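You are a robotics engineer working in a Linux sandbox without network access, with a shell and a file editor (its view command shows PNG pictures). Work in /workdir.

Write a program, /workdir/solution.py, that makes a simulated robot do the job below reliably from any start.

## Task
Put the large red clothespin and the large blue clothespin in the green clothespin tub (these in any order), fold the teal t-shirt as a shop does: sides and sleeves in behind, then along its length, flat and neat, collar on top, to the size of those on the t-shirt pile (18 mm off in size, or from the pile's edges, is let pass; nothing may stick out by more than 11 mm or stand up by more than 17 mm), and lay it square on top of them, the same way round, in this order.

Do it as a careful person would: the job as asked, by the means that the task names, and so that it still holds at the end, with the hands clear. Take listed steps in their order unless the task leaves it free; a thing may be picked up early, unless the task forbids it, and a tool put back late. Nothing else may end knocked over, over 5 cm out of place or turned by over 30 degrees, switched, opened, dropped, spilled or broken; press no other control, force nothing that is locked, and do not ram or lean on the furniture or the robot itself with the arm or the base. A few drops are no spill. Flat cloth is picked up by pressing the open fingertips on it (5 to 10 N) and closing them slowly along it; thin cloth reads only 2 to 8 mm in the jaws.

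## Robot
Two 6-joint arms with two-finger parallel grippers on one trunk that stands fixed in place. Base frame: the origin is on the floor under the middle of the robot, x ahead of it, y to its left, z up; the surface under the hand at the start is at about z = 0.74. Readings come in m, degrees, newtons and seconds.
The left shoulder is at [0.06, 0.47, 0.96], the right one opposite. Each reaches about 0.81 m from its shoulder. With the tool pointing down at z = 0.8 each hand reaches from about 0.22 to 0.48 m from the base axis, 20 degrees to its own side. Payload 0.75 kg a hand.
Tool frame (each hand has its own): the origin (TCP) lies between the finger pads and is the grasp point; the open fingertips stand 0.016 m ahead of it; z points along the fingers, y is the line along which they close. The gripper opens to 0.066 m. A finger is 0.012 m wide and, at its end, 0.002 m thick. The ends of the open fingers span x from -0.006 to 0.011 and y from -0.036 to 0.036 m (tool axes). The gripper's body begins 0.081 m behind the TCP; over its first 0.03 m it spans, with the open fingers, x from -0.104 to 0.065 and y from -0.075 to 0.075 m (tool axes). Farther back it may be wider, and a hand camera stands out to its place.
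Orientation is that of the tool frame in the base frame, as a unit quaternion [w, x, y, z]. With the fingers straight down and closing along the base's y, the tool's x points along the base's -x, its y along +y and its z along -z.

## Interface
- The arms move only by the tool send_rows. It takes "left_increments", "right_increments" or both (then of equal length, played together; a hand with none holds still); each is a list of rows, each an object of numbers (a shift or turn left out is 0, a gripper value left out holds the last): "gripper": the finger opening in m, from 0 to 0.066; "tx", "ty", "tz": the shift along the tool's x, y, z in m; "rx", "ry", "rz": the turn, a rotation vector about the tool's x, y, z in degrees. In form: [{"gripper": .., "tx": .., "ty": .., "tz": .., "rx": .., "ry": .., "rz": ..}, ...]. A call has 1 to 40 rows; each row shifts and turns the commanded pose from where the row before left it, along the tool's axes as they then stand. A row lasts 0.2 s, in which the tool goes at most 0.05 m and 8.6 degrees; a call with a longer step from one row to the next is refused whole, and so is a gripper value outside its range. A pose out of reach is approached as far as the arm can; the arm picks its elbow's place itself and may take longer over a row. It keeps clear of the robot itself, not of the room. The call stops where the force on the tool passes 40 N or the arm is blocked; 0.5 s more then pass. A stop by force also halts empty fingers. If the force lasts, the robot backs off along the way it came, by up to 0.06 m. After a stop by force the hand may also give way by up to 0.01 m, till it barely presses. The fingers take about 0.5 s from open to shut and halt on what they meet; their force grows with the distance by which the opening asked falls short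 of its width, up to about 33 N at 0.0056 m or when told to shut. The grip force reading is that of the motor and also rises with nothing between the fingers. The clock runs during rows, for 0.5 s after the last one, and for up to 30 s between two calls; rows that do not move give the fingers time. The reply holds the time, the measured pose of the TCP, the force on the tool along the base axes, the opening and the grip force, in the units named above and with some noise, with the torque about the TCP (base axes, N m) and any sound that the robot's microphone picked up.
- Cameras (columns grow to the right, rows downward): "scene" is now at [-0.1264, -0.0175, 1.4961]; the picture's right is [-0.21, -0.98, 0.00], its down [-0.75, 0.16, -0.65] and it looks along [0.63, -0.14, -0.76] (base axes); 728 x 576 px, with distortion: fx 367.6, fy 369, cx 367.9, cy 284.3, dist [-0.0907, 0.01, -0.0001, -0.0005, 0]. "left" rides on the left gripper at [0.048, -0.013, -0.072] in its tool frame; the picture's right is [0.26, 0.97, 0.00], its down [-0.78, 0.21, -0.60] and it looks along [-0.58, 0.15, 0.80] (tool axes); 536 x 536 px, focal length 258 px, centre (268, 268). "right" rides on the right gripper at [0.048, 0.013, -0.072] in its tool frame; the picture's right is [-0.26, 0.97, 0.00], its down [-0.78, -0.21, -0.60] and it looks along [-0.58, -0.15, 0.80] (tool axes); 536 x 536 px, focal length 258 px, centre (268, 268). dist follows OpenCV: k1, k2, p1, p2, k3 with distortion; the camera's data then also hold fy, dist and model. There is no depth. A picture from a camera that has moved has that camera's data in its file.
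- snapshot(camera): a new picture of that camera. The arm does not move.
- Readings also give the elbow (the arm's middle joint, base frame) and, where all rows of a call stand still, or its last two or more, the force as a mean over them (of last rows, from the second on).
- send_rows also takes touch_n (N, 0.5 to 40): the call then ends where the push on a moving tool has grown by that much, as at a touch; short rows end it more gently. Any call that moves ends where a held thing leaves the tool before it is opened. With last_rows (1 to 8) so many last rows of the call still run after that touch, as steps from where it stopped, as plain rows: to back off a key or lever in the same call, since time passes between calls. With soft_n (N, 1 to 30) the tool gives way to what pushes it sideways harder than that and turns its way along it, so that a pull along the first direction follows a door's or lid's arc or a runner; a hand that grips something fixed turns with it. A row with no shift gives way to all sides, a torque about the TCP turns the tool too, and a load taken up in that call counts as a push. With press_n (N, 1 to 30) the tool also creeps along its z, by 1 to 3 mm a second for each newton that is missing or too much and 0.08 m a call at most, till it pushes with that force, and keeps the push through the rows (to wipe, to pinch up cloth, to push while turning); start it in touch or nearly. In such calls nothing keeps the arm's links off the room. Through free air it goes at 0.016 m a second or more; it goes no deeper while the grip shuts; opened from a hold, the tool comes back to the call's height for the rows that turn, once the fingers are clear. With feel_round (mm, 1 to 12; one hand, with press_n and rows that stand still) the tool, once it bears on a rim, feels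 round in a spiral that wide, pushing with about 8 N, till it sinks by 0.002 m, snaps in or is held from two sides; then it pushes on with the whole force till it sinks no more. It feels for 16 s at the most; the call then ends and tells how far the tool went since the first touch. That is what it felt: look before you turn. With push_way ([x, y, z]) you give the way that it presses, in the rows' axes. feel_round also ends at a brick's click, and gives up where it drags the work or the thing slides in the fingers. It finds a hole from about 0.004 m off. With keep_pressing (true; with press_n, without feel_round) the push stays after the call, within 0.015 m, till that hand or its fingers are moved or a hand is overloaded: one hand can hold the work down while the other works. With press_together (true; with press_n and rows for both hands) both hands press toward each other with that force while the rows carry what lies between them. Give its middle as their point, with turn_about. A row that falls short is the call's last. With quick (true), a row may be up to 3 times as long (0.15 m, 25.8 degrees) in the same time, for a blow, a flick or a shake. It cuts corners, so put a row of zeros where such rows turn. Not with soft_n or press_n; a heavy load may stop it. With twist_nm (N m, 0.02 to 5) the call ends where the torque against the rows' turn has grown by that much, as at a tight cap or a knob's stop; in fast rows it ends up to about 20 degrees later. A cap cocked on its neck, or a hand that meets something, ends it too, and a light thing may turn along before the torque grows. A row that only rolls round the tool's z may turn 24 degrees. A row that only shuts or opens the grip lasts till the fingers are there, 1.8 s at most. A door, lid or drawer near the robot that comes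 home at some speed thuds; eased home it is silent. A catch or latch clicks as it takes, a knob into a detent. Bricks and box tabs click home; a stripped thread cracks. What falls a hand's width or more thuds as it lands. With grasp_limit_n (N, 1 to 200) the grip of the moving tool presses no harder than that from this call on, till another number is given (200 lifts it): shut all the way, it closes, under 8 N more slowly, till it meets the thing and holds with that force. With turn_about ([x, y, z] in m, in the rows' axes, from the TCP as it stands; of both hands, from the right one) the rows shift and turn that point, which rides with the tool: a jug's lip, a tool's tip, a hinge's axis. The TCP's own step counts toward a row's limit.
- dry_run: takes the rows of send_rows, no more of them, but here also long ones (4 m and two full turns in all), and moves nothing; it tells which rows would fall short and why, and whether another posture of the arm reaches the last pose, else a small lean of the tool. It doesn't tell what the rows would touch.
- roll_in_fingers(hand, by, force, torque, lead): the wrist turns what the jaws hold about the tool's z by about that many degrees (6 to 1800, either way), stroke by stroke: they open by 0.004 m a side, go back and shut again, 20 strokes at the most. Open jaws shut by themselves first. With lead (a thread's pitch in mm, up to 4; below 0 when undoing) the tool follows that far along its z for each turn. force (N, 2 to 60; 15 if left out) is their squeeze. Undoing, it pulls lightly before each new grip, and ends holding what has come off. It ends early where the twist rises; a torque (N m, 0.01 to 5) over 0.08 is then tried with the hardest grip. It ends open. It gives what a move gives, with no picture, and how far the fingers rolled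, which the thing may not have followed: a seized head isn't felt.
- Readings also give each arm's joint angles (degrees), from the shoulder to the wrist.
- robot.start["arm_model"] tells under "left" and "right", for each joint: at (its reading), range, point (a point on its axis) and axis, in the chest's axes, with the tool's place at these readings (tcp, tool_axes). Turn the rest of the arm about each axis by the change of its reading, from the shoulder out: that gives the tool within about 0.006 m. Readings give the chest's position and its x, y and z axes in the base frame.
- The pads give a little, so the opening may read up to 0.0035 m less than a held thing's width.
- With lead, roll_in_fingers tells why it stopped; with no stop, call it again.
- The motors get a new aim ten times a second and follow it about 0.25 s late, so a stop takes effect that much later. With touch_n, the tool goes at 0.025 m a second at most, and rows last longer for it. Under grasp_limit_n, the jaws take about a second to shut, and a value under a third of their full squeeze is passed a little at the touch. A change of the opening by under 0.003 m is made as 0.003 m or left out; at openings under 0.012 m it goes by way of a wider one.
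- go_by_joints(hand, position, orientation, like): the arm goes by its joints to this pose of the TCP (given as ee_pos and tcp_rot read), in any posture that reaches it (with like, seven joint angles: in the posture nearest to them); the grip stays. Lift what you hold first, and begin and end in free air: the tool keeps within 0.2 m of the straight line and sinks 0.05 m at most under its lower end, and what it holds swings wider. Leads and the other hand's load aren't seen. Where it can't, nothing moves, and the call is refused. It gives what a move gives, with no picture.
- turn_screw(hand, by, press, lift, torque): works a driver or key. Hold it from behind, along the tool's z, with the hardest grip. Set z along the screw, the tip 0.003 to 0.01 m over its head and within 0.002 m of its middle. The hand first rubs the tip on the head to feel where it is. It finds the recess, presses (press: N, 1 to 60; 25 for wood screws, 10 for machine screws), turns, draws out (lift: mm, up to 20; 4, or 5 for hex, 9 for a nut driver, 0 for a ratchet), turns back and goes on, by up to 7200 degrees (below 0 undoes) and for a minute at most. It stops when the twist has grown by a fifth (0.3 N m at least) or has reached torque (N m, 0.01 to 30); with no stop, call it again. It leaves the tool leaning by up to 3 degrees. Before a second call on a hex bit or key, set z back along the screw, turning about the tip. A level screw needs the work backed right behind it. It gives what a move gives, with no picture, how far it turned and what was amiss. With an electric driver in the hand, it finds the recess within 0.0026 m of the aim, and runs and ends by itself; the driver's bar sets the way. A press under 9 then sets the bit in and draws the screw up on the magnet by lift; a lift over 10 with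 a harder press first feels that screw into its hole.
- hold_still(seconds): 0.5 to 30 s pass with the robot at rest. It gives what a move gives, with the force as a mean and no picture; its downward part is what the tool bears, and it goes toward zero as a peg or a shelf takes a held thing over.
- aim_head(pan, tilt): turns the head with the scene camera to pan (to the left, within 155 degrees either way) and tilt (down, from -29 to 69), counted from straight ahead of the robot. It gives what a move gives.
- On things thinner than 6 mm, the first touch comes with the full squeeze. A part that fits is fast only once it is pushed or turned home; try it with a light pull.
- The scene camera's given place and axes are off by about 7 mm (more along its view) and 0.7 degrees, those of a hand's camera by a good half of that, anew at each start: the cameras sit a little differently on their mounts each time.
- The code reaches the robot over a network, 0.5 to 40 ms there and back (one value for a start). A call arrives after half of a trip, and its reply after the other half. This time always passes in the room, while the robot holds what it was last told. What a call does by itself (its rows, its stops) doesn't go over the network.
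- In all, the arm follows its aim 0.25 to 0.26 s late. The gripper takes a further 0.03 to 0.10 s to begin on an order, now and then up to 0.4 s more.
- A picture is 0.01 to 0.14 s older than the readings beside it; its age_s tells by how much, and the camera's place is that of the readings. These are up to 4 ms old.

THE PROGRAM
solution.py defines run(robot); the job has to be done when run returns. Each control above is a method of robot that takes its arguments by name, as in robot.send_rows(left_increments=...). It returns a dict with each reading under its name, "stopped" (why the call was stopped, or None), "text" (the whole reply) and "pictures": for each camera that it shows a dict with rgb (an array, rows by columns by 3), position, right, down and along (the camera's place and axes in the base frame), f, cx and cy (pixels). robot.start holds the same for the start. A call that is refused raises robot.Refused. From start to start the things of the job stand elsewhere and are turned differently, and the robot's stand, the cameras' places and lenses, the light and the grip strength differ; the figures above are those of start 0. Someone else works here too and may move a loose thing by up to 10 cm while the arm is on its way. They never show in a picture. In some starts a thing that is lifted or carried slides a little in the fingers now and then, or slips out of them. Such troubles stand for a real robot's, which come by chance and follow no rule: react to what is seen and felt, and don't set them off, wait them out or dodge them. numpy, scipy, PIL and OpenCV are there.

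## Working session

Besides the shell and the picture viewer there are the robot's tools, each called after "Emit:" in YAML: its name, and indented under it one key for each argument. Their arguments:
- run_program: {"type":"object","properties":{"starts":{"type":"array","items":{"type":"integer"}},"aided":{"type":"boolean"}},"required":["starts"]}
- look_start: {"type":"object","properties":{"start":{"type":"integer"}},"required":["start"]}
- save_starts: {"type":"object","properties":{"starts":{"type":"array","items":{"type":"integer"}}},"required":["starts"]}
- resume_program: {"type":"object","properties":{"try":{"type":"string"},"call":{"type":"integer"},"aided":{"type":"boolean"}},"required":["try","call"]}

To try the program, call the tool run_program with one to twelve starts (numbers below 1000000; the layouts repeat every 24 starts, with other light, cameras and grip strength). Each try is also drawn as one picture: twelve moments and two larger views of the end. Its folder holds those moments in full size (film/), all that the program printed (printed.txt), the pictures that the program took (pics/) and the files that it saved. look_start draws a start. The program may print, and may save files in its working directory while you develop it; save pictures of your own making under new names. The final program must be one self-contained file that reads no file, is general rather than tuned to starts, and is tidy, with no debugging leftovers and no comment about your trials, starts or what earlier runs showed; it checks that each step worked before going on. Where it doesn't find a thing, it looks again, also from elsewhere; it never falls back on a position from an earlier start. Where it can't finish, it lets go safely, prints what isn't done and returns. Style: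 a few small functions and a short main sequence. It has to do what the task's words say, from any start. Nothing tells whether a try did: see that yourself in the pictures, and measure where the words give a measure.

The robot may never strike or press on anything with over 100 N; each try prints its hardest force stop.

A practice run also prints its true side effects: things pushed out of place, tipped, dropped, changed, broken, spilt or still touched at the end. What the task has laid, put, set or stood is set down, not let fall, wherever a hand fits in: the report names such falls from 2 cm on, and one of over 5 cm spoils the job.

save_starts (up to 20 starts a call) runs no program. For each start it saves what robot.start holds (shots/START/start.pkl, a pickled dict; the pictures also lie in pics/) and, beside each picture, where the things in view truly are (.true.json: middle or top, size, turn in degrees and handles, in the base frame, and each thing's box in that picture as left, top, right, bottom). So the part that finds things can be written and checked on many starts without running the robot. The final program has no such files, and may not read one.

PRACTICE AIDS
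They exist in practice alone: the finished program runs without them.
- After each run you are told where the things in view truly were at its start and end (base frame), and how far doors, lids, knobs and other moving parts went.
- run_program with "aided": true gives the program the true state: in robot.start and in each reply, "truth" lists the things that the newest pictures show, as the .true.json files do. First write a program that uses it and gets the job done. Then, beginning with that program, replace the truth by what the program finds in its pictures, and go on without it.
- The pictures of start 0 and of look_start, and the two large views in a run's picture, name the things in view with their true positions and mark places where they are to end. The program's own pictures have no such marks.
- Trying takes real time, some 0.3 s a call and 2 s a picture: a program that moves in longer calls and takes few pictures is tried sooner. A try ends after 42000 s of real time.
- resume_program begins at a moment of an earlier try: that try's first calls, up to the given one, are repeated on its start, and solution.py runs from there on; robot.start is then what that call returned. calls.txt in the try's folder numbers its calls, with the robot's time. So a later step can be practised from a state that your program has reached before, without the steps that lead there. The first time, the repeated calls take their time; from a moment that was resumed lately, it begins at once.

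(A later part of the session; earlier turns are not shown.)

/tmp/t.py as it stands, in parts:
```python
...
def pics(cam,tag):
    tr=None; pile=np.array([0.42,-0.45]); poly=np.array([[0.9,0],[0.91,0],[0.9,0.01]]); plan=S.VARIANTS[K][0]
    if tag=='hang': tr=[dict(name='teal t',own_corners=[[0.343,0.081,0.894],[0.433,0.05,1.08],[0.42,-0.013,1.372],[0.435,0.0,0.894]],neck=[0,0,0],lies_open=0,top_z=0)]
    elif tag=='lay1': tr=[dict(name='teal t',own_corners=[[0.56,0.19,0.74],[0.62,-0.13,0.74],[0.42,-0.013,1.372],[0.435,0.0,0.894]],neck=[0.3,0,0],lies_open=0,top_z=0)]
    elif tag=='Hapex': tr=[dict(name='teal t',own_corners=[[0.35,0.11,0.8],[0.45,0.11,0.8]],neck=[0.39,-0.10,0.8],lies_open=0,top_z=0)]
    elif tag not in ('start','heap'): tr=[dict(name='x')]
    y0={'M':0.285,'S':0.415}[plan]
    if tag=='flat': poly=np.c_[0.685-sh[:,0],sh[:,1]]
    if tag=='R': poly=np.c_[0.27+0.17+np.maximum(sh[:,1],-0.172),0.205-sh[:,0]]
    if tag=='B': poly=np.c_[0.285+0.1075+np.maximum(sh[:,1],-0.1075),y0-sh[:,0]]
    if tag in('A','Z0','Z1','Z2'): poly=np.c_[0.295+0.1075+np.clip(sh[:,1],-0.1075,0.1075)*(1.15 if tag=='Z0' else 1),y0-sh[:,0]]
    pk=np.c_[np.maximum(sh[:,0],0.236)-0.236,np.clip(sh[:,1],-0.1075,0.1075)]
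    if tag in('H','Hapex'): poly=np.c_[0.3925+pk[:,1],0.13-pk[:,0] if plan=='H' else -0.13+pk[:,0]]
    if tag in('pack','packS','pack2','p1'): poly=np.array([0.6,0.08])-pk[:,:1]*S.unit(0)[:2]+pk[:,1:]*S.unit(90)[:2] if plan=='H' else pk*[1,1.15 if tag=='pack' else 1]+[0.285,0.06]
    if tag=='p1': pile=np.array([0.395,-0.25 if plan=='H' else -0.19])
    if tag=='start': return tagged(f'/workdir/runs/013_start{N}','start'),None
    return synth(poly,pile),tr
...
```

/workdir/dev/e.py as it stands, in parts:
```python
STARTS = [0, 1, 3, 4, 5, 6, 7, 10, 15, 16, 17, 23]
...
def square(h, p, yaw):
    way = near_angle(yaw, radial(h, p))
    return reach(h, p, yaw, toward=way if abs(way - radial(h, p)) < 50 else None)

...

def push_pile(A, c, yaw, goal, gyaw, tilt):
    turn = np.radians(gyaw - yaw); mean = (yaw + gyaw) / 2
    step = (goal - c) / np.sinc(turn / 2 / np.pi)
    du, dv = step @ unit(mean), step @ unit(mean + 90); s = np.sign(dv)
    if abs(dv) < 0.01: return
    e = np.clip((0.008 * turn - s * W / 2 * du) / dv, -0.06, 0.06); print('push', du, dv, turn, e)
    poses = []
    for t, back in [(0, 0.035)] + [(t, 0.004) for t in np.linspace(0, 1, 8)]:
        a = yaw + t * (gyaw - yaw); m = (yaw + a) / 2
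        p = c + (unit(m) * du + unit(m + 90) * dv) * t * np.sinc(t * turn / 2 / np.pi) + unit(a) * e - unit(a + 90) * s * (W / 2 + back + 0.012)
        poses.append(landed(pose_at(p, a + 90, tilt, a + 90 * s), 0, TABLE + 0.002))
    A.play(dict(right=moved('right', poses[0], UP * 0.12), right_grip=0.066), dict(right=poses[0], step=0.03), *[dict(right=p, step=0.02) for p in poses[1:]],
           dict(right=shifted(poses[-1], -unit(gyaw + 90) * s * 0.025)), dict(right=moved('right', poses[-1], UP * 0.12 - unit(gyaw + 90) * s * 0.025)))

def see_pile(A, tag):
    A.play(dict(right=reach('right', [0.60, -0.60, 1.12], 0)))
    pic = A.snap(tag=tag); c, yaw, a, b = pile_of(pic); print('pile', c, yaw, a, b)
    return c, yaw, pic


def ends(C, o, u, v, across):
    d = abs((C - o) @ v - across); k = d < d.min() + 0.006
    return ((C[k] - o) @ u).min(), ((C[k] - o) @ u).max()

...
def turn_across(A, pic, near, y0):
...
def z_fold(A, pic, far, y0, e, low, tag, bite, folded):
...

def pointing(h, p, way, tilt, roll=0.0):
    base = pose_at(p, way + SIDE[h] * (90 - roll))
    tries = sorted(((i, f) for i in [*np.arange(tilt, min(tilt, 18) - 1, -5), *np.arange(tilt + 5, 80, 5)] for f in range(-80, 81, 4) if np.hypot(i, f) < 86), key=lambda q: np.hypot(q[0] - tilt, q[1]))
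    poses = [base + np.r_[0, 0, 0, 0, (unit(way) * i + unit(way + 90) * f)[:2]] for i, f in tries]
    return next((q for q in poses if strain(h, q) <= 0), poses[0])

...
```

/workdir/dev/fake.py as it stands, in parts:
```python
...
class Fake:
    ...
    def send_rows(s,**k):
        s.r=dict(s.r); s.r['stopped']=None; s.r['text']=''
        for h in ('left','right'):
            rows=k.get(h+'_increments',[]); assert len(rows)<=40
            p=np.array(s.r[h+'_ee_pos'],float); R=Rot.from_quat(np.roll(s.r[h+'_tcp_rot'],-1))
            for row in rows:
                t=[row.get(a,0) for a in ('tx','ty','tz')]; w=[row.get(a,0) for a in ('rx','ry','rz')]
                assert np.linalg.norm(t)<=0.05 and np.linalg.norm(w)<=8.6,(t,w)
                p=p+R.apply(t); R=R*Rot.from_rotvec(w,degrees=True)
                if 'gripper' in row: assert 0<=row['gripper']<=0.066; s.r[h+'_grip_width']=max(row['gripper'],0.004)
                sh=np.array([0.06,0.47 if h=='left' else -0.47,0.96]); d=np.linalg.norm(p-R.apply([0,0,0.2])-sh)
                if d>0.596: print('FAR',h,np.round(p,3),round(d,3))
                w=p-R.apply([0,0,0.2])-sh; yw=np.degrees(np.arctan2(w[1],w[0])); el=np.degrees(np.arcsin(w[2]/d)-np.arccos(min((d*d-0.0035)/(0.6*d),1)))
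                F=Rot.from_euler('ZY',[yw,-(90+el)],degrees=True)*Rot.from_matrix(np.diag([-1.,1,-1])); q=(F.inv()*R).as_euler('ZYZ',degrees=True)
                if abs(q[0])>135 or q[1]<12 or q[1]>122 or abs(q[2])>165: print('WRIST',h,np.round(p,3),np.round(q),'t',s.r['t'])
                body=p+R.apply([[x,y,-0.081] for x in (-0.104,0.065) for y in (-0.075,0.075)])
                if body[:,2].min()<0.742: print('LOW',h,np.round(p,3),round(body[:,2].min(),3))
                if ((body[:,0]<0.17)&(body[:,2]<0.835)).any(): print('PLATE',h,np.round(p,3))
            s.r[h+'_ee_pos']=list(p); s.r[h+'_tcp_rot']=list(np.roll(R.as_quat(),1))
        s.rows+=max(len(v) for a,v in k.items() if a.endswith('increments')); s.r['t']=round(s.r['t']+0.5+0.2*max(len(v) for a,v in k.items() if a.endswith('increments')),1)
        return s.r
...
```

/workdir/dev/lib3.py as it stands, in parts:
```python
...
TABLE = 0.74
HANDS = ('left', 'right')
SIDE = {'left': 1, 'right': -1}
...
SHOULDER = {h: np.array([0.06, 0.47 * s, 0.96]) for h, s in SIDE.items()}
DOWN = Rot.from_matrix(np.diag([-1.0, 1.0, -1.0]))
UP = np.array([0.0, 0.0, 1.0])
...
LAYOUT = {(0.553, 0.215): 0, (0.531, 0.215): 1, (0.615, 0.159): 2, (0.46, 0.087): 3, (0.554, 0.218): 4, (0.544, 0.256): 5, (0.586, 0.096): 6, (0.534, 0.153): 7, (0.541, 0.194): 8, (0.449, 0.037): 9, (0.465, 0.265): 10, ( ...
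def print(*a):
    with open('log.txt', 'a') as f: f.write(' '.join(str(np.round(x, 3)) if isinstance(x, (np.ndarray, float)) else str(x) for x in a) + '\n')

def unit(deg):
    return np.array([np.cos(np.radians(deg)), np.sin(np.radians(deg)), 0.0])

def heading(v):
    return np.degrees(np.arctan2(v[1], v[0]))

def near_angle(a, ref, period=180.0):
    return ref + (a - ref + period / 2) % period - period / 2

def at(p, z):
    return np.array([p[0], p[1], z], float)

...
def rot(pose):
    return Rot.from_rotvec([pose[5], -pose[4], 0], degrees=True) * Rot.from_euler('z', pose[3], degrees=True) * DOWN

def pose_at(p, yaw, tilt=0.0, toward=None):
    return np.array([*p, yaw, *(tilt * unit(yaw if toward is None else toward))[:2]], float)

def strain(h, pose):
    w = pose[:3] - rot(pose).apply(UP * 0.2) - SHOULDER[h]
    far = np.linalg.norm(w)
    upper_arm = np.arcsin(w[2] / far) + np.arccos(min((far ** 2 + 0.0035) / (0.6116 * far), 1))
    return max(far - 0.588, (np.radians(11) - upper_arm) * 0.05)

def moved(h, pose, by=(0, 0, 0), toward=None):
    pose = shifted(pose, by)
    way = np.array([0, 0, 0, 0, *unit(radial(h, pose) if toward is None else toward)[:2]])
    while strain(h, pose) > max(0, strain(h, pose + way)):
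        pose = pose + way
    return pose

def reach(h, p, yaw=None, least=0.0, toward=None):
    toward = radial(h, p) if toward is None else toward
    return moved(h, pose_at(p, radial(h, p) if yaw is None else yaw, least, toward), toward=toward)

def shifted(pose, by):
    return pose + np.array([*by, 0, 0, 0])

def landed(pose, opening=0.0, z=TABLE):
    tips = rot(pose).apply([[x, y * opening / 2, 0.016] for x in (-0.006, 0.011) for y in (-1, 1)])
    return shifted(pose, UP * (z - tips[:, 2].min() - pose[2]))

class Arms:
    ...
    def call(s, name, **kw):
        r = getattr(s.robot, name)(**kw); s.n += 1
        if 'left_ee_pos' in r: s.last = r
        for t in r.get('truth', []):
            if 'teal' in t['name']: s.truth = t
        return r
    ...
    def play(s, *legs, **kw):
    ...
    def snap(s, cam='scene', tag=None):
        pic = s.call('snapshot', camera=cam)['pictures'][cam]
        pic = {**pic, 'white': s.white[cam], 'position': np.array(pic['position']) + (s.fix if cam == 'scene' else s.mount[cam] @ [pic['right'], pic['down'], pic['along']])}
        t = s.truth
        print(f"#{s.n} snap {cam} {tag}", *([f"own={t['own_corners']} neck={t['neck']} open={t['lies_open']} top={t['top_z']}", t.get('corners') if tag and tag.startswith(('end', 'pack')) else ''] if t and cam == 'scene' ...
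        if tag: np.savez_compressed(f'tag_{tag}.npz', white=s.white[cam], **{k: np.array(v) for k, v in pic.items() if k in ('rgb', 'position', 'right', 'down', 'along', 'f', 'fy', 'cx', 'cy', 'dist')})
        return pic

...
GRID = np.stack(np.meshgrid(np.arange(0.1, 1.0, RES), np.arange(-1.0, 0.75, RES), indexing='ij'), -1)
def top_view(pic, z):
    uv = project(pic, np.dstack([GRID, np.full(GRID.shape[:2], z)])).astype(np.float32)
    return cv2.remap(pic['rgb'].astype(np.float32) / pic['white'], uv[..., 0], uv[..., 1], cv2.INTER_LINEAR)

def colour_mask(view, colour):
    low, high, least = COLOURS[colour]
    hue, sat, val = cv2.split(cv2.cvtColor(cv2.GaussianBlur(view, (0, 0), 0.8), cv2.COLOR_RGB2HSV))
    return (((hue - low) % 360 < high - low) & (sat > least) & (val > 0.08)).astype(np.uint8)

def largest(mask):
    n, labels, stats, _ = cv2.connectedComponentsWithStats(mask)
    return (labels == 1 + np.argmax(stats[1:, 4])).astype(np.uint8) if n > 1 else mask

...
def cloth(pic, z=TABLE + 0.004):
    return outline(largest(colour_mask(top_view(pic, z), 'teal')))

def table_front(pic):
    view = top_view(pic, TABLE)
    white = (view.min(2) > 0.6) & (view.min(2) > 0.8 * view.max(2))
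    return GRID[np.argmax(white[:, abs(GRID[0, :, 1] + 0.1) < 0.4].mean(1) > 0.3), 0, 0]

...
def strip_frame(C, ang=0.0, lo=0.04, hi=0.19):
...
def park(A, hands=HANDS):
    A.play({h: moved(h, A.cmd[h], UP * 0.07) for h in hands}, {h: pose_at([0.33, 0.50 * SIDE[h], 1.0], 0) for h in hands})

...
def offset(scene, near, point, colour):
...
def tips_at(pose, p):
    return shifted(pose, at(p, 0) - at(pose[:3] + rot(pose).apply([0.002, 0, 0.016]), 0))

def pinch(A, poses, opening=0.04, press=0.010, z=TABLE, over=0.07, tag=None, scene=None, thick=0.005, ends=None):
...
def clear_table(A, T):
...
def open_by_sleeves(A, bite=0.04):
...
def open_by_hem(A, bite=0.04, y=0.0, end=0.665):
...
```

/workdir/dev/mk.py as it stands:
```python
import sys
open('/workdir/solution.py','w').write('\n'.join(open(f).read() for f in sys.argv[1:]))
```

View /tmp/m.png

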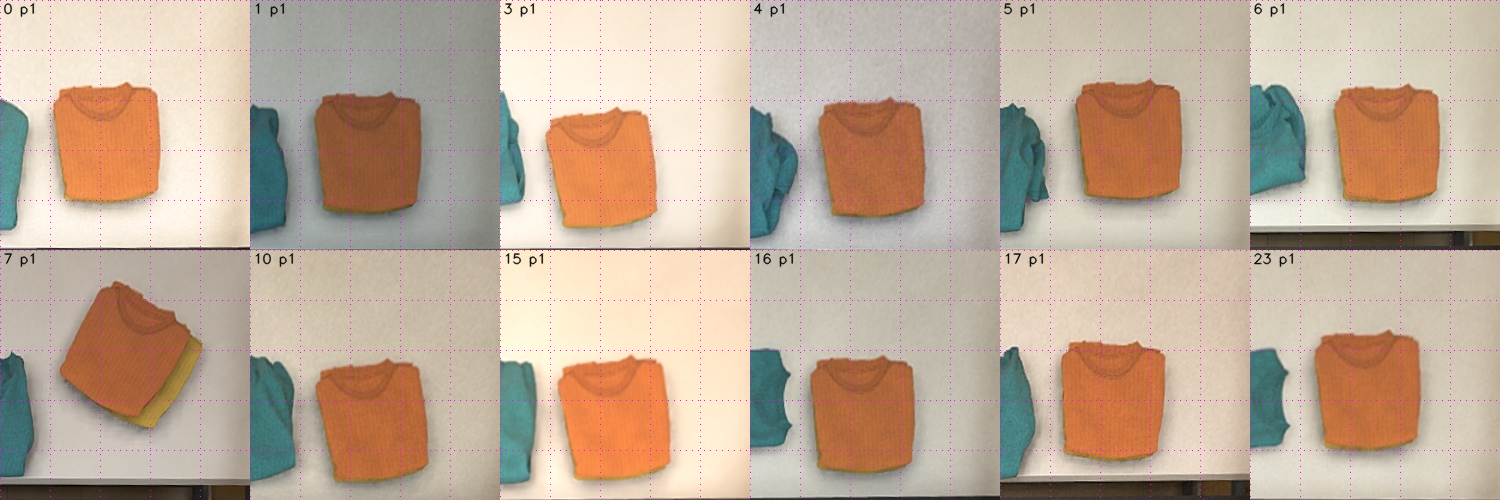

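```bash
cd /workdir; cp dev/e.py dev/e016.py; python3 - <<'E'
s=open('dev/e016.py').read()
head=s[:s.index('def pointing(')]
old=head[head.index('def push_pile'):head.index('def see_pile')]
new='''def push_pile(A, c, yaw, goal, gyaw, tilt):
    turn = np.radians(gyaw - yaw); mean = (yaw + gyaw) / 2
    step = (goal - c) / np.sinc(turn / 2 / np.pi)
    du, dv = step @ unit(mean), step @ unit(mean + 90); s = np.sign(dv)
    if abs(dv) < 0.01: return
    e = np.clip((0.008 * turn - s * W / 2 * du) / dv, -0.06, 0.06); print('push', du, dv, turn, e)
    legs = []
    for t, back in [(0, 0.035)] + [(t, 0.004) for t in np.linspace(0, 1, 8)]:
        a = yaw + t * (gyaw - yaw); m = (yaw + a) / 2
        p = c + (unit(m) * du + unit(m + 90) * dv) * t * np.sinc(t * turn / 2 / np.pi) + unit(a) * e - unit(a + 90) * s * (W / 2 + back + 0.008)
        pose = moved('right', pose_at(at(p, 0.76), a + 90, tilt, a + 90 * s), toward=a)
        opening = min(0.066, 0.007 / (1e-6 + abs(rot(pose).apply([0, 1, 0])[2])))
        legs.append(dict(right=landed(tips_at(pose, p), opening, TABLE + 0.002), right_grip=opening, step=0.02))
    out = shifted(legs[-1]['right'], -unit(gyaw + 90) * s * 0.025)
    A.play(dict(right=moved('right', legs[0]['right'], UP * 0.12), right_grip=legs[0]['right_grip']), *legs, dict(right=out), dict(right=moved('right', out, UP * 0.12)))

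'''
head=head.replace(old,new)
tail='''
def pose_of(tips, R, yaw):
    z = R.apply(UP)
    pose = pose_at(tips - R.apply([0.002, 0, 0.016]), 0, np.degrees(np.arccos(np.clip(-z[2], -1, 1))), heading(z))
    pose[3] = near_angle(-np.degrees((rot(pose).inv() * R).as_rotvec()[2]), yaw, 360)
    return pose

def tips(pose):
    return pose[:3] + rot(pose).apply([0.002, 0, 0.016])

TRIES = sorted(((b, t) for b in range(-40, 81, 4) for t in range(-60, 61, 4)), key=lambda q: np.hypot(0.4 * q[0], q[1]))

def holding(h, grip, p, turn, bend, way):
    R = Rot.from_euler('z', turn, degrees=True) * rot(grip); b, t = np.array(TRIES).T
    R = Rot.from_rotvec(np.outer(bend + b, unit(way - 90)), degrees=True) * R * Rot.from_euler('y', t[:, None], degrees=True)
    z = R.apply(UP); far = np.linalg.norm(p - 0.216 * z - SHOULDER[h], axis=1)
    for i in np.flatnonzero((far < 0.588) & (z[:, 2] < -0.1)):
        pose = pose_of(p, R[i], grip[3] + turn)
        if strain(h, pose) <= 0: return pose
    return reach(h, p, grip[3] + turn)

def hover(A, pic, poses, pts, opening, tag, thick=0.008):
    A.play({**{h: moved(h, p, UP * 0.08) for h, p in poses.items()}, **{h + '_grip': opening for h in poses}}, {h: shifted(p, UP * 0.028) for h, p in poses.items()})
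    for h in poses: A.off[h] = offset(pic, A.snap(h, tag + 'pre' + h[0]), at(pts[h], TABLE + thick), 'teal')
    return {h: at((A.cmd[h] - A.pose(h))[:3] * 0.6 + A.off[h], 0) for h in poses}

def sweep(A, pic, pins, ang, deep, anchored, tag):
    v = unit(ang + 90); opening = 0.066; grips = {}
    def pose(h, w, z, tilt):
        s = SIDE[h]; p = at(pins[h] + v * s * w / 2, z)
        return landed(holding(h, pose_at(p, ang + 90 - 90), p, 0, tilt, ang - 90 * s), w, z)
    for hands in (['right'], ['left']) if anchored else (HANDS,):
        first, last = (-1, 0) if anchored else (8, 22)
        fix = hover(A, pic, {h: pose(h, opening, TABLE, first) for h in hands}, {h: pins[h] + v * SIDE[h] * deep for h in hands}, opening, tag)
        at_ = lambda w, z, **k: {**{h: shifted(pose(h, w, z, last + (first - last) * w / opening), fix[h]) for h in hands}, **{h + '_grip': w for h in hands}, **k}
        A.play(at_(opening, TABLE + 0.015), at_(opening, TABLE - 0.006, step=0.012))
        z = {h: A.pose(h)[2] - A.cmd[h][2] for h in hands}; print('contact', z)
        for h in hands: fix[h] = fix[h] + UP * np.clip(z[h] - 0.008, -0.004, 0.008)
        z = TABLE - (0.008 if anchored else 0.001)
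        A.play(at_(0.05, z, rows=2), at_(0.03, z, rows=2), at_(0.014, z, rows=2), at_(0.0, z - 0.002))
        for h in hands: A.snap(h, tag + h[0]); grips[h] = A.cmd[h]
        if hands == ['right']: A.play(dict(right=holding('right', grips['right'], tips(grips['right']) + UP * 0.012 - v * 0.01, 0, 35, ang + 90)))
    print('pinched', tag, [A.width(h) for h in HANDS])
    return grips, (0 if anchored else 22)

def carrier(A, grips, ang, along, bent=0):
    a, b = (tips(grips[h]) for h in HANDS); A.span = (a - b) @ unit(ang + 90); skew = (a - b) @ unit(ang)
    def leg(p, z, to, bend, step=0.03):
        bends = bend if isinstance(bend, dict) else {h: bend for h in HANDS}
        return {**{h: holding(h, grips[h], at(at(p, 0) + (unit(to + 90) * A.span + unit(to) * skew) * s / 2, z), to - ang, bends[h] - bent, to if along else to - 90 * s) for h, s in SIDE.items()}, 'step': step}
    return (a + b) / 2, leg

def tighten(A, leg, *where, most):
    gap = lambda: np.linalg.norm(tips(A.pose('left')) - tips(A.pose('right')))
    while A.span < most:
        A.span += 0.012; A.play(leg(*where)); print('tighten', A.span, gap())
        if A.span - gap() > 0.022: break
    A.span = min(gap() + 0.003, A.span)

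def sides(pic, g, deep):
    C = cloth(pic, TABLE + 0.008); o, ang, half, length = strip_frame(C, -90, 0.08, 0.36); print('strip', o, ang, half, length)
    u, v = unit(ang), unit(ang + 90); along = length - g
    edge = dict(zip(HANDS[::-1], ends(C, o, v, u, along)))
    return {h: o + u * along + v * (edge[h] - s * deep) for h, s in SIDE.items()}, ang, 2 * half

def lay_across(A, pic, deep, anchored, edge, yaw, top):
    pins, ang, width = sides(pic, 0.215, deep); w = unit(yaw)
    grips, bent = sweep(A, pic, pins, ang, deep, anchored, 'M')
    m, leg = carrier(A, grips, ang, False, bent); low = {'left': 22, 'right': 40}
    A.play(leg(m, 0.82, ang, low), leg(m, 1.02, ang, low)); A.snap(tag='Mup')
    mid = at([0.45, 0.02], 0)
    A.play(leg([0.43, 0.07], 1.04, -45, 45), leg(mid, top + 0.29, yaw, 68))
    tighten(A, leg, mid, top + 0.29, yaw, 68, most=width - 0.025); A.snap(tag='Mhang'); A.snap('right', 'Mhangr')
    end = edge + w * 0.04
    A.play(leg(end + w * 0.25, top + 0.29, yaw, 68), dict(rows=2), *[leg(end + w * x, top + z, yaw, min(68, 52 + (top + z - 0.76) * 250), 0.022) for x, z in ((0.25, 0.24), (0.225, 0.19), (0.16, 0.14), (0.08, 0.075), (0.02, 0.03), (0, 0.016))])
    A.snap(tag='Mlaid')
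    A.play({**{h: shifted(A.cmd[h], UP * 0.004) for h in HANDS}, 'left_grip': 0.018, 'right_grip': 0.018, 'rows': 2},
           {**{h: shifted(A.cmd[h], UP * 0.006 + unit(yaw + 90) * s * ((width - A.span) / 2 + 0.015)) for h, s in SIDE.items()}, 'step': 0.012})
    park(A)

def ridge(A, pic):
    pins, ang, width = sides(pic, 0.245, 0.012)
    P = {h: square(h, at(p, 0.76), ang) for h, p in pins.items()}
    pinch(A, P, 0.045, scene=pic, tag='E', thick=0.008)
    m, leg = carrier(A, dict(A.cmd), ang, False); A.span += 0.004
    A.play(leg(m, TABLE + 0.075, ang, 0, 0.02), dict(rows=1), leg(m, TABLE + 0.04, ang, 0, 0.02))
    A.play({'left_grip': 0.03, 'right_grip': 0.03, 'rows': 2}, leg(m, TABLE + 0.11, ang, 0)); A.snap('left', 'Eridge')
    return {h: pins[h] - unit(ang + 90) * s * 0.04 + A.off[h] for h, s in SIDE.items()}, ang

def grip_along(A, pins, ang, yaws, leans, opening, press, tag, pic=None):
    P = {h: holding(h, pose_at(p, yaws[h], leans[h], ang - 90 * SIDE[h]), at(p, TABLE), 0, 0, ang) for h, p in pins.items()}
    pinch(A, {h: np.r_[at(pins[h], 0.76), p[3:]] for h, p in P.items()}, opening, press, tag=tag, thick=0.02 if pic is None else 0.012, scene=pic)
    return dict(A.cmd)

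def lay_along(A, grips, ang, edge, yaw, top, tag):
    m, leg = carrier(A, grips, ang, True); w = unit(yaw); end = edge + w * 0.015; u = unit(ang)
    if ang < -45:
        A.play(leg(m, 0.82, ang, 0), leg(m, 1.01, ang, 0)); A.snap(tag=tag + 'up')
        A.play(leg([0.45, 0.07], 1.02, -45, 0))
    else:
        A.play(leg(m + u * 0.03, 0.84, ang, 10), leg(m + u * 0.16, 1.0, ang, 10), leg(m + u * 0.18, top + 0.27, ang, 20)); A.snap(tag=tag + 'up')
    A.play(leg(end + w * 0.27, top + 0.27, yaw, 30), dict(rows=2)); A.snap(tag=tag + 'hang'); A.snap('right', tag + 'hangr')
    A.play(*[leg(end + w * x, top + z, yaw, 30, 0.022) for x, z in ((0.26, 0.225), (0.21, 0.185), (0.15, 0.135), (0.08, 0.075), (0.02, 0.028), (0, 0.012))])
    A.snap(tag=tag + 'laid')
    A.play({'left_grip': 0.025, 'right_grip': 0.025, 'rows': 2}, {**{h: shifted(A.cmd[h], UP * 0.035 - w * 0.02) for h in HANDS}, 'step': 0.015})
    park(A)

def packet(pic, z=TABLE + 0.012):
    C = cloth(pic, z); u = unit(0)
    for _ in range(2):
        U = C @ u; o = C[U < U.min() + 0.05]; v = np.cross(UP, u)
        o = u * np.percentile(U, 4) + v * ((o @ v).max() + (o @ v).min()) / 2
        far = sum(ends(C, o, v, u, 0.17)) / 2; u = unit(heading(u * 0.15 + v * far))
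    v = np.cross(UP, u); widths = [np.ptp(ends(C, o, v, u, a)) for a in (0.04, 0.11, 0.17)]; length = ((C - o) @ u).max()
    print('packet', o, heading(u), np.array(widths), length)
    return C, o, heading(u), widths, length

def bring_pile(A, x, gap):
    c, yaw, pic = see_pile(A, 'p0'); left = cloth(pic)[:, 1].min() - gap
    for i in range(2):
        goal = np.array([x, left - W / 2, 0])
        if abs(c[1] - goal[1]) < 0.02: break
        push_pile(A, c, yaw, goal, 0, 15)
        c, yaw, pic = see_pile(A, 'p1')
    return c, yaw, pic

VARIANTS = ['D1', 'D2', 'T2', 'T4', 'D1', 'D2', 'T2', 'T1', 'D2', 'T2', 'T4', 'T1']

def run(robot):
    A = Arms(robot); A.off = {}
    T = {t['name']: t for t in robot.start['truth']}
    k = STARTS.index(LAYOUT[tuple(T['peg tub']['top'][:2])])
    plan = VARIANTS[k]; print('variant', plan)
    A.call('aim_head', pan=0, tilt=46)
    park(A)
    pic = A.snap(tag='start'); view = top_view(pic, 0.752); front = table_front(pic)
    seen = [GRID[largest(colour_mask(view, c) * (GRID[..., 1] < 0.42) * (GRID[..., 1] > -0.1)) > 0].mean(0) for c in ('red', 'blue')]
    A.fix = at(np.mean([T[f'large {c} clothespin']['centre'][:2] for c in ('red', 'blue')], 0) - np.mean(seen, 0), 0); print('fix', A.fix, 'front', front)
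    near = max(0.285, front + A.fix[0] + 0.025)
    clear_table(A, T); park(A, ['left'])
    open_by_sleeves(A)
    pic = open_by_hem(A)
    pic = turn_across(A, pic, near, 0.19)
    e = -0.172
    for i in range(2):
        pic = z_fold(A, pic, near + 0.21, 0.40 if plan[0] == 'D' else 0.33, e, 0, f'Z{i}', 0.042, i > 0)
        o, ang, half, length = strip_frame(cloth(pic), -90, 0.04, 0.36); print('Z result', e, 2 * half, ang, length)
        if abs(2 * half - 0.204) < 0.015 or length < 0.46: break
        e += np.clip(2 * (2 * half - 0.204), -0.03, 0.03) * (2 * half < 0.235 or 0.5)
    if length < 0.46: return
    if plan[0] == 'D':
        c, yaw, pic = bring_pile(A, near + 0.11, 0.012)
        lay_across(A, pic, 0.048, plan == 'D2', c - unit(yaw) * L / 2, yaw, 0.781)
    else:
        edge = at([near - 0.005, 0.13], 0); yaws = {h: 0 for h in HANDS}; leans = {'left': 12, 'right': 35}
        if plan == 'T1': lay_across(A, pic, 0.048, True, edge, 0, TABLE)
        else:
            pins, ang = ridge(A, pic) if plan == 'T2' else sides(pic, 0.245, 0.035 if k < 6 else 0.047)[:2]
            grips = grip_along(A, pins, ang, {h: ang + 90 for h in HANDS}, leans, 0.066, 0.006 if plan == 'T2' else 0.012, 'M')
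            lay_along(A, grips, ang, edge, 0, TABLE, 'M')
        A.snap(tag='pack')
        c, yaw, pic = bring_pile(A, near + 0.12, 0.03)
        C, o, ang, widths, length = packet(pic); u, v = unit(ang), unit(ang + 90)
        pins = {h: o + v * s * 0.055 + u * (ends(C, o, u, v, s * 0.055)[0] + 0.014) for h, s in SIDE.items()}
        grips = grip_along(A, pins, ang, {h: ang - 90 * s for h, s in SIDE.items()}, {'left': 42, 'right': 28}, 0.05, 0.008, 'T', pic)
        lay_along(A, grips, ang, c - unit(yaw) * L / 2, yaw, 0.781, 'T')
    packet(A.snap(tag='end'), 0.795)
    for i, d in enumerate((-0.03, 0.03)):
        A.play(dict(right=reach('right', at(c - unit(yaw) * 0.10 + unit(yaw + 90) * d, 0.93), yaw), right_grip=0.066)); A.snap('right', f'endr{i}')
    for d in (-0.07, 0.07):
        P = reach('right', at(c - unit(yaw) * 0.095 + unit(yaw + 90) * d, 0.795), yaw)
        A.play(dict(right=moved('right', P, UP * 0.07), right_grip=0.045), dict(right=P, step=0.02), dict(rows=1), dict(right=moved('right', P, UP * 0.07)))
    park(A); A.snap(tag='end2')
'''
open('dev/e.py','w').write(head+tail)
t=open('/tmp/t.py').read()
t=t.replace("y0={'M':0.285,'S':0.415}[plan]","y0={'T':0.345,'D':0.415}[plan]").replace("pk*[1,1.15 if tag=='pack' else 1]+[0.285,0.06]","pk*[1,1.05]+[0.28,0.13]").replace("if tag in('pack','packS','pack2','p1')","if tag in('pack','packS','pack2','end') or tag in('p0','p1') and plan=='T'").replace("if tag in('A','Z0','Z1','Z2')","if tag in('A','Z0','Z1','Z2','p0','p1')").replace("(1.15 if tag=='Z0' else 1)","0.95").replace("-0.25 if plan=='H' else -0.19","-0.12 if plan=='T' else -0.185").replace("0.295+0.1075","0.29+0.1075")
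open('/tmp/t.py','w').write(t)
E
python3 dev/mk.py dev/lib3.py dev/e.py; cd /tmp/w; rm -f log.txt; python3 /tmp/t.py 0 1 2 3 7 2>&1 | awk '{k=$1" "$2; if (k!=p || n>8) {print; n=0} else n++; p=k}' | head -70
```

```text
WRIST right [0.302 0.151 0.791] [-18.  52. 168.] t 122.2
WRIST right [0.333 0.15  0.748] [-30.  43. 175.] t 123.9
WRIST right [0.329 0.149 1.028] [-47.  58. 169.] t 125.8
0 158.6
WRIST right [0.302 0.151 0.791] [-16.  52. 167.] t 122.2
WRIST right [0.322 0.15  0.748] [-27.  44. 174.] t 123.9
LOW right [0.325 0.15  0.746] 0.741
WRIST right [0.33  0.15  0.744] [-24.  40. 171.] t 123.9
LOW right [0.332 0.149 0.743] 0.737
WRIST right [0.329 0.149 0.745] [ -41.   34. -175.] t 126.0
LOW right [0.329 0.149 0.745] 0.728
WRIST right [0.328 0.149 0.941] [ -68.   49. -168.] t 133.8
LOW right [ 0.34  -0.297  0.806] 0.737
1 166.6
WRIST left [0.395 0.184 0.852] [  40.   18. -168.] t 125.9
WRIST right [0.326 0.073 0.793] [  9.  12. -40.] t 125.9
PLATE left [0.281 0.184 0.777]
WRIST right [0.291 0.073 0.766] [ -6.   6. -23.] t 130.6
WRIST left [0.272 0.207 0.879] [  42.   28. -177.] t 132.1
WRIST right [ 0.369 -0.22   0.869] [  88.   11. -152.] t 172.8
WRIST right [ 0.276 -0.227  0.829] [170.  16. 135.] t 177.5
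2 193.8
WRIST left [0.395 0.201 0.852] [  41.   17. -167.] t 117.1
WRIST right [0.355 0.056 0.816] [  5.  11. -41.] t 117.1
PLATE left [0.281 0.201 0.777]
WRIST right [0.29  0.056 0.765] [-74.   4.  43.] t 121.8
WRIST left [0.272 0.223 0.879] [  42.   27. -175.] t 123.3
WRIST right [0.27  0.056 0.835] [-31.  11.   2.] t 123.3
WRIST left [ 0.374 -0.094  0.879] [23. 11. 15.] t 164.0
WRIST right [ 0.369 -0.22   0.869] [  88.   11. -152.] t 164.0
WRIST right [ 0.276 -0.227  0.829] [170.  16. 135.] t 168.7
3 185.0
WRIST right [0.332 0.084 0.743] [-24.  58. 171.] t 110.9
LOW right [0.318 0.084 0.748] 0.736
WRIST right [0.327 0.084 0.886] [ -61.   66. -167.] t 118.7
LOW right [0.373 0.026 0.796] 0.741
WRIST left [ 0.374 -0.094  0.879] [23. 11. 15.] t 177.4
WRIST right [ 0.369 -0.22   0.869] [  88.   11. -152.] t 177.4
WRIST right [ 0.276 -0.227  0.829] [170.  16. 135.] t 182.1
7 198.4
```

```bash
cd /workdir; python3 - <<'E'
s=open('dev/e.py').read()
s=s.replace('''        if strain(h, pose) <= 0: return pose
    return reach''','''        if strain(h, pose) <= 0:
            roll = wrist_roll(h, pose)
            return pose - np.r_[0, 0, 0, roll - np.clip(roll, -168, 168), 0, 0]
    return reach''')
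s=s.replace('''def holding(''','''def wrist_roll(h, pose):
    w = pose[:3] - rot(pose).apply(UP * 0.2) - SHOULDER[h]; far = np.linalg.norm(w)
    slope = np.degrees(np.arcsin(w[2] / far) - np.arccos(min((far ** 2 - 0.0035) / (0.6 * far), 1)))
    forearm = Rot.from_euler('ZY', [heading(w), -90 - slope], degrees=True) * DOWN
    q = (forearm.inv() * rot(pose)).as_euler('ZYZ', degrees=True)
    return near_angle(-q[2] + 180, pose[3] - heading(w), 360)

def holding(''')
s=s.replace("pose_at(p, ang + 90 - 90), p","pose_at(p, ang + 90 - 90 * s), p")
s=s.replace("{h: ang + 90 for h in HANDS}, leans","{'left': ang - 90, 'right': ang + 90}, leans").replace("leans = {'left': 12, 'right': 35}","leans = {'left': 20, 'right': 42}")
s=s.replace("yaw, 30, 0.022) for x, z in ((0.26","yaw, 8 + z * 60, 0.022) for x, z in ((0.26").replace("leg(end + w * 0.27, top + 0.27, yaw, 30)","leg(end + w * 0.27, top + 0.27, yaw, 22)")
s=s.replace("P = {h: square(h, at(p, 0.76), ang) for h, p in pins.items()}","P = {h: square(h, at(p, 0.76), ang + 90 - 90 * SIDE[h]) for h, p in pins.items()}")
open('dev/e.py','w').write(s)
E
python3 dev/mk.py dev/lib3.py dev/e.py; python3 - <<'E'
import sys; sys.path.insert(0,'/workdir')
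import os; os.chdir('/tmp/w')
import solution as S, numpy as np
for h,p,y in (('left',[0.2625,0.1233,1.0931],0),('right',[0.2629,-0.12,1.08],0),('right',[0.4,-0.47,0.8],30),('right',[0.4,-0.47,0.8],-100)):
    sys.stdout.write(str(S.wrist_roll(h,S.pose_at(p,y)))+'\n')
E
```

```text
-120.28828013278354
-239.89851786116682
-150.0
-280.0
```

```bash
cd /workdir; sed -i 's/near_angle(-q\[2\] + 180, /near_angle(-q[2], /' dev/e.py; python3 dev/mk.py dev/lib3.py dev/e.py; cd /tmp/w; rm -f log.txt; sed -i 's/abs(q\[2\])>165/abs(q[2])>171/' /workdir/dev/fake.py; python3 /tmp/t.py 0 1 2 3 7 2>&1 | awk '{k=$1" "$2; if (k!=p || n>8) {print; n=0} else n++; p=k}' | head -70; rm log.txt; python3 /tmp/t.py 0 1 >/dev/null; grep -A28 "^strip" log.txt | cut -c1-90
```

```text
WRIST right [ 0.49  -0.132  1.076] [  73.   97. -171.] t 136.4
0 160.0
LOW right [0.322 0.153 0.749] 0.732
WRIST right [0.371 0.053 1.042] [ 15.   9. -91.] t 136.3
LOW right [ 0.327 -0.299  0.799] 0.741
1 167.6
WRIST left [0.302 0.183 0.776] [-41.  12.  84.] t 126.1
2 194.0
WRIST left [0.326 0.2   0.795] [-34.  10.  83.] t 118.5
WRIST left [ 0.285 -0.101  0.806] [-37.  11.  57.] t 169.9
3 186.2
LOW right [0.317 0.088 0.749] 0.738
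WRIST right [0.392 0.013 1.046] [ 14.  10. -96.] t 121.4
LOW right [0.399 0.025 0.817] 0.742
LOW right [0.319 0.008 0.768] 0.723
WRIST left [ 0.285 -0.101  0.806] [-37.  11.  57.] t 178.2
7 199.2
strip [0.394 0.42  0.   ] -90.361 0.101 0.478
#58 t=122.4 r=1 l [0.481 0.155 0.788] [-90  -8   0] err=[0 0 0] F=[-0.2, -0.3, 0.4] w=0.06
#58 t=122.4 r=1 r [0.302 0.154 0.797] [93 19 20] err=[0 0 0] F=[0.2, 0.8, 0.0] w=0.066
#59 snap left Mprel
#60 snap right Mprer
#61 t=123.9 r=1 l [0.481 0.155 0.754] [-90  -8   0] err=[0 0 0] F=[-0.2, -0.3, 0.4] w=0.06
#61 t=123.9 r=1 r [0.302 0.154 0.763] [93 19 20] err=[0 0 0] F=[0.2, 0.8, 0.0] w=0.066
contact {'left': np.float64(-5.773159728050814e-15), 'right': np.float64(3.774758283725532
#62 t=126.0 r=1 l [0.452 0.155 0.748] [-90 -22   0] err=[0 0 0] F=[-0.2, -0.3, 0.4] w=0.00
#62 t=126.0 r=1 r [0.334 0.153 0.751] [94 21 24] err=[0 0 0] F=[0.2, 0.8, 0.0] w=0.004
#63 snap left Ml
#64 snap right Mr
pinched M [0.004, 0.004]
#65 t=128.5 r=1 l [0.449 0.156 1.036] [-90 -10  -4] err=[0 0 0] F=[-0.2, -0.3, 0.4] w=0.00
#65 t=128.5 r=1 r [0.329 0.152 1.031] [101  40  30] err=[0 0 0] F=[0.2, 0.8, 0.0] w=0.004
#66 snap scene Mup own=[[0.485, -0.216, 0.743], [0.425, -0.2, 0.741], [0.506, -0.033, 0.74
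#67 t=132.2 r=1 l [0.446 0.088 1.077] [  5   6 -68] err=[0 0 0] F=[-0.2, -0.3, 0.4] w=0.00
#67 t=132.2 r=1 r [ 0.46  -0.047  1.076] [199 -37  64] err=[0 0 0] F=[0.2, 0.8, 0.0] w=0.0
#68 t=132.9 r=1 l [0.446 0.094 1.077] [  5   6 -68] err=[0 0 0] F=[-0.2, -0.3, 0.4] w=0.00
#68 t=132.9 r=1 r [ 0.461 -0.053  1.076] [198 -37  64] err=[0 0 0] F=[0.2, 0.8, 0.0] w=0.0
tighten 0.118 0.118
#69 t=133.6 r=1 l [0.445 0.1   1.077] [  5   6 -68] err=[0 0 0] F=[-0.2, -0.3, 0.4] w=0.00
#69 t=133.6 r=1 r [ 0.461 -0.059  1.077] [200 -35  60] err=[0 0 0] F=[0.2, 0.8, 0.0] w=0.0
tighten 0.13 0.13
#70 t=134.3 r=1 l [0.445 0.106 1.077] [  5   6 -68] err=[0 0 0] F=[-0.2, -0.3, 0.4] w=0.00
#70 t=134.3 r=1 r [ 0.462 -0.065  1.077] [199 -35  60] err=[0 0 0] F=[0.2, 0.8, 0.0] w=0.0
tighten 0.142 0.142
#71 t=135.0 r=1 l [0.445 0.112 1.077] [  5   6 -68] err=[0 0 0] F=[-0.2, -0.3, 0.4] w=0.00
#71 t=135.0 r=1 r [ 0.462 -0.071  1.077] [199 -35  60] err=[0 0 0] F=[0.2, 0.8, 0.0] w=0.0
--
strip [0.394 0.42  0.   ] -90.361 0.101 0.478
#58 t=122.4 r=1 r [0.302 0.154 0.797] [93 18 20] err=[0 0 0] F=[0.2, 0.8, 0.0] w=0.066
#59 snap right Mprer
#60 t=124.1 r=1 r [0.302 0.154 0.763] [93 18 20] err=[0 0 0] F=[0.2, 0.8, 0.0] w=0.066
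contact {'right': np.float64(3.774758283725532e-15)}
#61 t=126.0 r=1 r [0.335 0.153 0.744] [94 19 24] err=[0 0 0] F=[0.2, 0.8, 0.0] w=0.004
#62 snap right Mr
#63 t=127.3 r=1 r [0.318 0.153 0.751] [101  48  27] err=[0 0 0] F=[0.2, 0.8, 0.0] w=0.004
#64 t=130.6 r=1 l [0.479 0.155 0.785] [-90   1   0] err=[0 0 0] F=[-0.2, -0.3, 0.4] w=0.06
#65 snap left Mprel
#66 t=131.7 r=1 l [0.479 0.155 0.751] [-90   1   0] err=[0 0 0] F=[-0.2, -0.3, 0.4] w=0.06
contact {'left': np.float64(-5.329070518200751e-15)}
#67 t=133.6 r=1 l [0.446 0.155 0.742] [-90   0   0] err=[0 0 0] F=[-0.2, -0.3, 0.4] w=0.00
#68 snap left Ml
pinched M [0.004, 0.004]
#69 t=136.3 r=1 l [0.449 0.156 1.036] [-90 -10  -4] err=[0 0 0] F=[-0.2, -0.3, 0.4] w=0.00
#69 t=136.3 r=1 r [0.327 0.153 1.028] [104  56  28] err=[0 0 0] F=[0.2, 0.8, 0.0] w=0.004
#70 snap scene Mup own=[[0.485, -0.216, 0.743], [0.425, -0.2, 0.741], [0.506, -0.033, 0.74
#71 t=139.8 r=1 l [0.446 0.088 1.077] [  5   6 -68] err=[0 0 0] F=[-0.2, -0.3, 0.4] w=0.00
#71 t=139.8 r=1 r [ 0.46  -0.048  1.074] [193 -39  71] err=[0 0 0] F=[0.2, 0.8, 0.0] w=0.0
#72 t=140.5 r=1 l [0.446 0.094 1.077] [  5   6 -68] err=[0 0 0] F=[-0.2, -0.3, 0.4] w=0.00
#72 t=140.5 r=1 r [ 0.461 -0.054  1.074] [192 -39  71] err=[0 0 0] F=[0.2, 0.8, 0.0] w=0.0
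tighten 0.118 0.118
#73 t=141.2 r=1 l [0.445 0.1   1.077] [  5   6 -68] err=[0 0 0] F=[-0.2, -0.3, 0.4] w=0.00
#73 t=141.2 r=1 r [ 0.461 -0.06   1.074] [191 -39  71] err=[0 0 0] F=[0.2, 0.8, 0.0] w=0.0
tighten 0.13 0.13
#74 t=141.9 r=1 l [0.445 0.106 1.077] [  5   6 -68] err=[0 0 0] F=[-0.2, -0.3, 0.4] w=0.00
#74 t=141.9 r=1 r [ 0.462 -0.066  1.074] [191 -39  71] err=[0 0 0] F=[0.2, 0.8, 0.0] w=0.0
tighten 0.142 0.142
```

```bash
cd /workdir; python3 - <<'E'
s=open('dev/e.py').read()
s=s.replace("def holding(h, grip, p, turn, bend, way):","def holding(h, grip, p, turn, bend, way, give=80):")
s=s.replace("(far < 0.588) & (z[:, 2] < -0.1)","(far < 0.588) & (z[:, 2] < -0.1) & (abs(b) <= give)")
s=s.replace("holding(h, pose_at(p, ang + 90 - 90 * s), p, 0, tilt, ang - 90 * s), w, z)","holding(h, pose_at(p, ang + 90 - 90 * s, 20 * (s > 0), ang), p, 0, tilt, ang - 90 * s, 0), w, z)")
s=s.replace("tips(grips['right']) + UP * 0.012 - v * 0.01, 0, 35, ang + 90)","tips(grips['right']) + UP * 0.016 - v * 0.01, 0, 28, ang + 90, 0)")
s=s.replace("low = {'left': 22, 'right': 40}","low = {'left': 22, 'right': 28}")
s=s.replace("min(68, 52 + (top + z - 0.76) * 250)","min(68, 44 + (top + z - 0.76) * 330)")
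s=s.replace("0.40 if plan[0] == 'D'","0.39 if plan[0] == 'D'")
open('dev/e.py','w').write(s)
E
sed -i 's/0.415}/0.405}/;s/-0.185/-0.195/' /tmp/t.py; python3 dev/mk.py dev/lib3.py dev/e.py; cd /tmp/w; rm -f log.txt; python3 /tmp/t.py 0 1 7 2>&1 | awk '{k=$1" "$2; if (k!=p || n>8) {print; n=0} else n++; p=k}' | head -70; rm log.txt; python3 /tmp/t.py 1 >/dev/null; grep -A60 "^strip" log.txt | grep -v -E "tighten|snap" | cut -c1-60 | awk 'NR<14 || NR>26'
```

```text
WRIST left [ 0.443 -0.085  0.914] [-141.   16.   63.] t 135.4
WRIST left [ 0.347 -0.094  0.838] [179.  23. 146.] t 135.4
WRIST right [ 0.517 -0.182  1.076] [  70.   97. -171.] t 135.4
WRIST left [ 0.3   -0.099  0.808] [ 156.   18. -168.] t 143.5
WRIST left [0.304 0.048 0.907] [-23.   3.   6.] t 145.0
0 160.4
WRIST left [ 0.443 -0.085  0.914] [-141.   16.   63.] t 143.2
WRIST left [ 0.347 -0.094  0.838] [179.  23. 146.] t 143.2
WRIST left [ 0.299 -0.09   0.81 ] [ 158.   19. -170.] t 151.3
WRIST left [0.307 0.099 0.917] [-22.  12.   4.] t 152.8
1 168.4
WRIST left [0.336 0.231 0.781] [-137.   43.   99.] t 128.7
WRIST right [0.321 0.012 0.773] [  68.   40. -171.] t 135.0
WRIST left [ 0.285 -0.101  0.806] [-37.  11.  57.] t 178.8
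7 199.8
strip [0.395 0.41  0.   ] -90.358 0.101 0.478
#58 t=122.2 r=1 r [0.307 0.143 0.788] [89 -1 24] err=[0 0 0]
#60 t=123.3 r=1 r [0.307 0.142 0.754] [89 -1 28] err=[0 0 0]
contact {'right': np.float64(3.885780586188048e-15)}
#61 t=125.2 r=1 r [0.34  0.141 0.745] [90  0 32] err=[0 0 0]
#63 t=126.5 r=1 r [0.323 0.141 0.76 ] [98 25 33] err=[0 0 0]
#64 t=129.8 r=1 l [0.479 0.15  0.787] [-91   1 -20] err=[0 0
#66 t=130.9 r=1 l [0.479 0.15  0.753] [-91   1 -20] err=[0 0
contact {'left': np.float64(-5.329070518200751e-15)}
#67 t=132.8 r=1 l [0.446 0.151 0.745] [-90   0 -20] err=[0 0
pinched M [0.004, 0.004]
#69 t=135.3 r=1 l [0.452 0.151 1.035] [-86 -21 -20] err=[0 0
#69 t=135.3 r=1 r [0.333 0.141 1.033] [98 25 33] err=[0 0 0]
#77 t=143.2 r=1 r [ 0.465 -0.083  1.075] [200 -43  64] err=[
#80 t=151.3 r=1 l [ 0.3   -0.099  0.806] [-55  28 -51] err=[
#80 t=151.3 r=1 r [ 0.329 -0.301  0.805] [145 -42  46] err=[
#82 t=152.8 r=1 l [ 0.297 -0.072  0.812] [-55  28 -51] err=[
#82 t=152.8 r=1 r [ 0.331 -0.328  0.811] [145 -42  46] err=[
#83 t=157.7 r=1 l [0.33 0.5  1.  ] [0 0 0] err=[0 0 0] F=[-0
#83 t=157.7 r=1 r [ 0.33 -0.5   1.  ] [0 0 0] err=[0 0 0] F=
packet [0.25 0.13 0.  ] 0.0 [0.212 0.214 0.212] 0.228
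#85 t=159.6 r=1 r [ 0.298 -0.232  0.93 ] [5 0 0] err=[0 0 0]
#87 t=160.5 r=1 r [ 0.292 -0.173  0.93 ] [5 0 0] err=[0 0 0]
#89 t=163.0 r=1 r [ 0.306 -0.272  0.865] [5 0 0] err=[0 0 0]
#90 t=165.7 r=1 r [ 0.293 -0.132  0.865] [5 0 0] err=[0 0 0]
#91 t=168.4 r=1 l [0.33 0.5  1.  ] [0 0 0] err=[0 0 0] F=[-0
#91 t=168.4 r=1 r [ 0.33 -0.5   1.  ] [0 0 0] err=[0 0 0] F=
```

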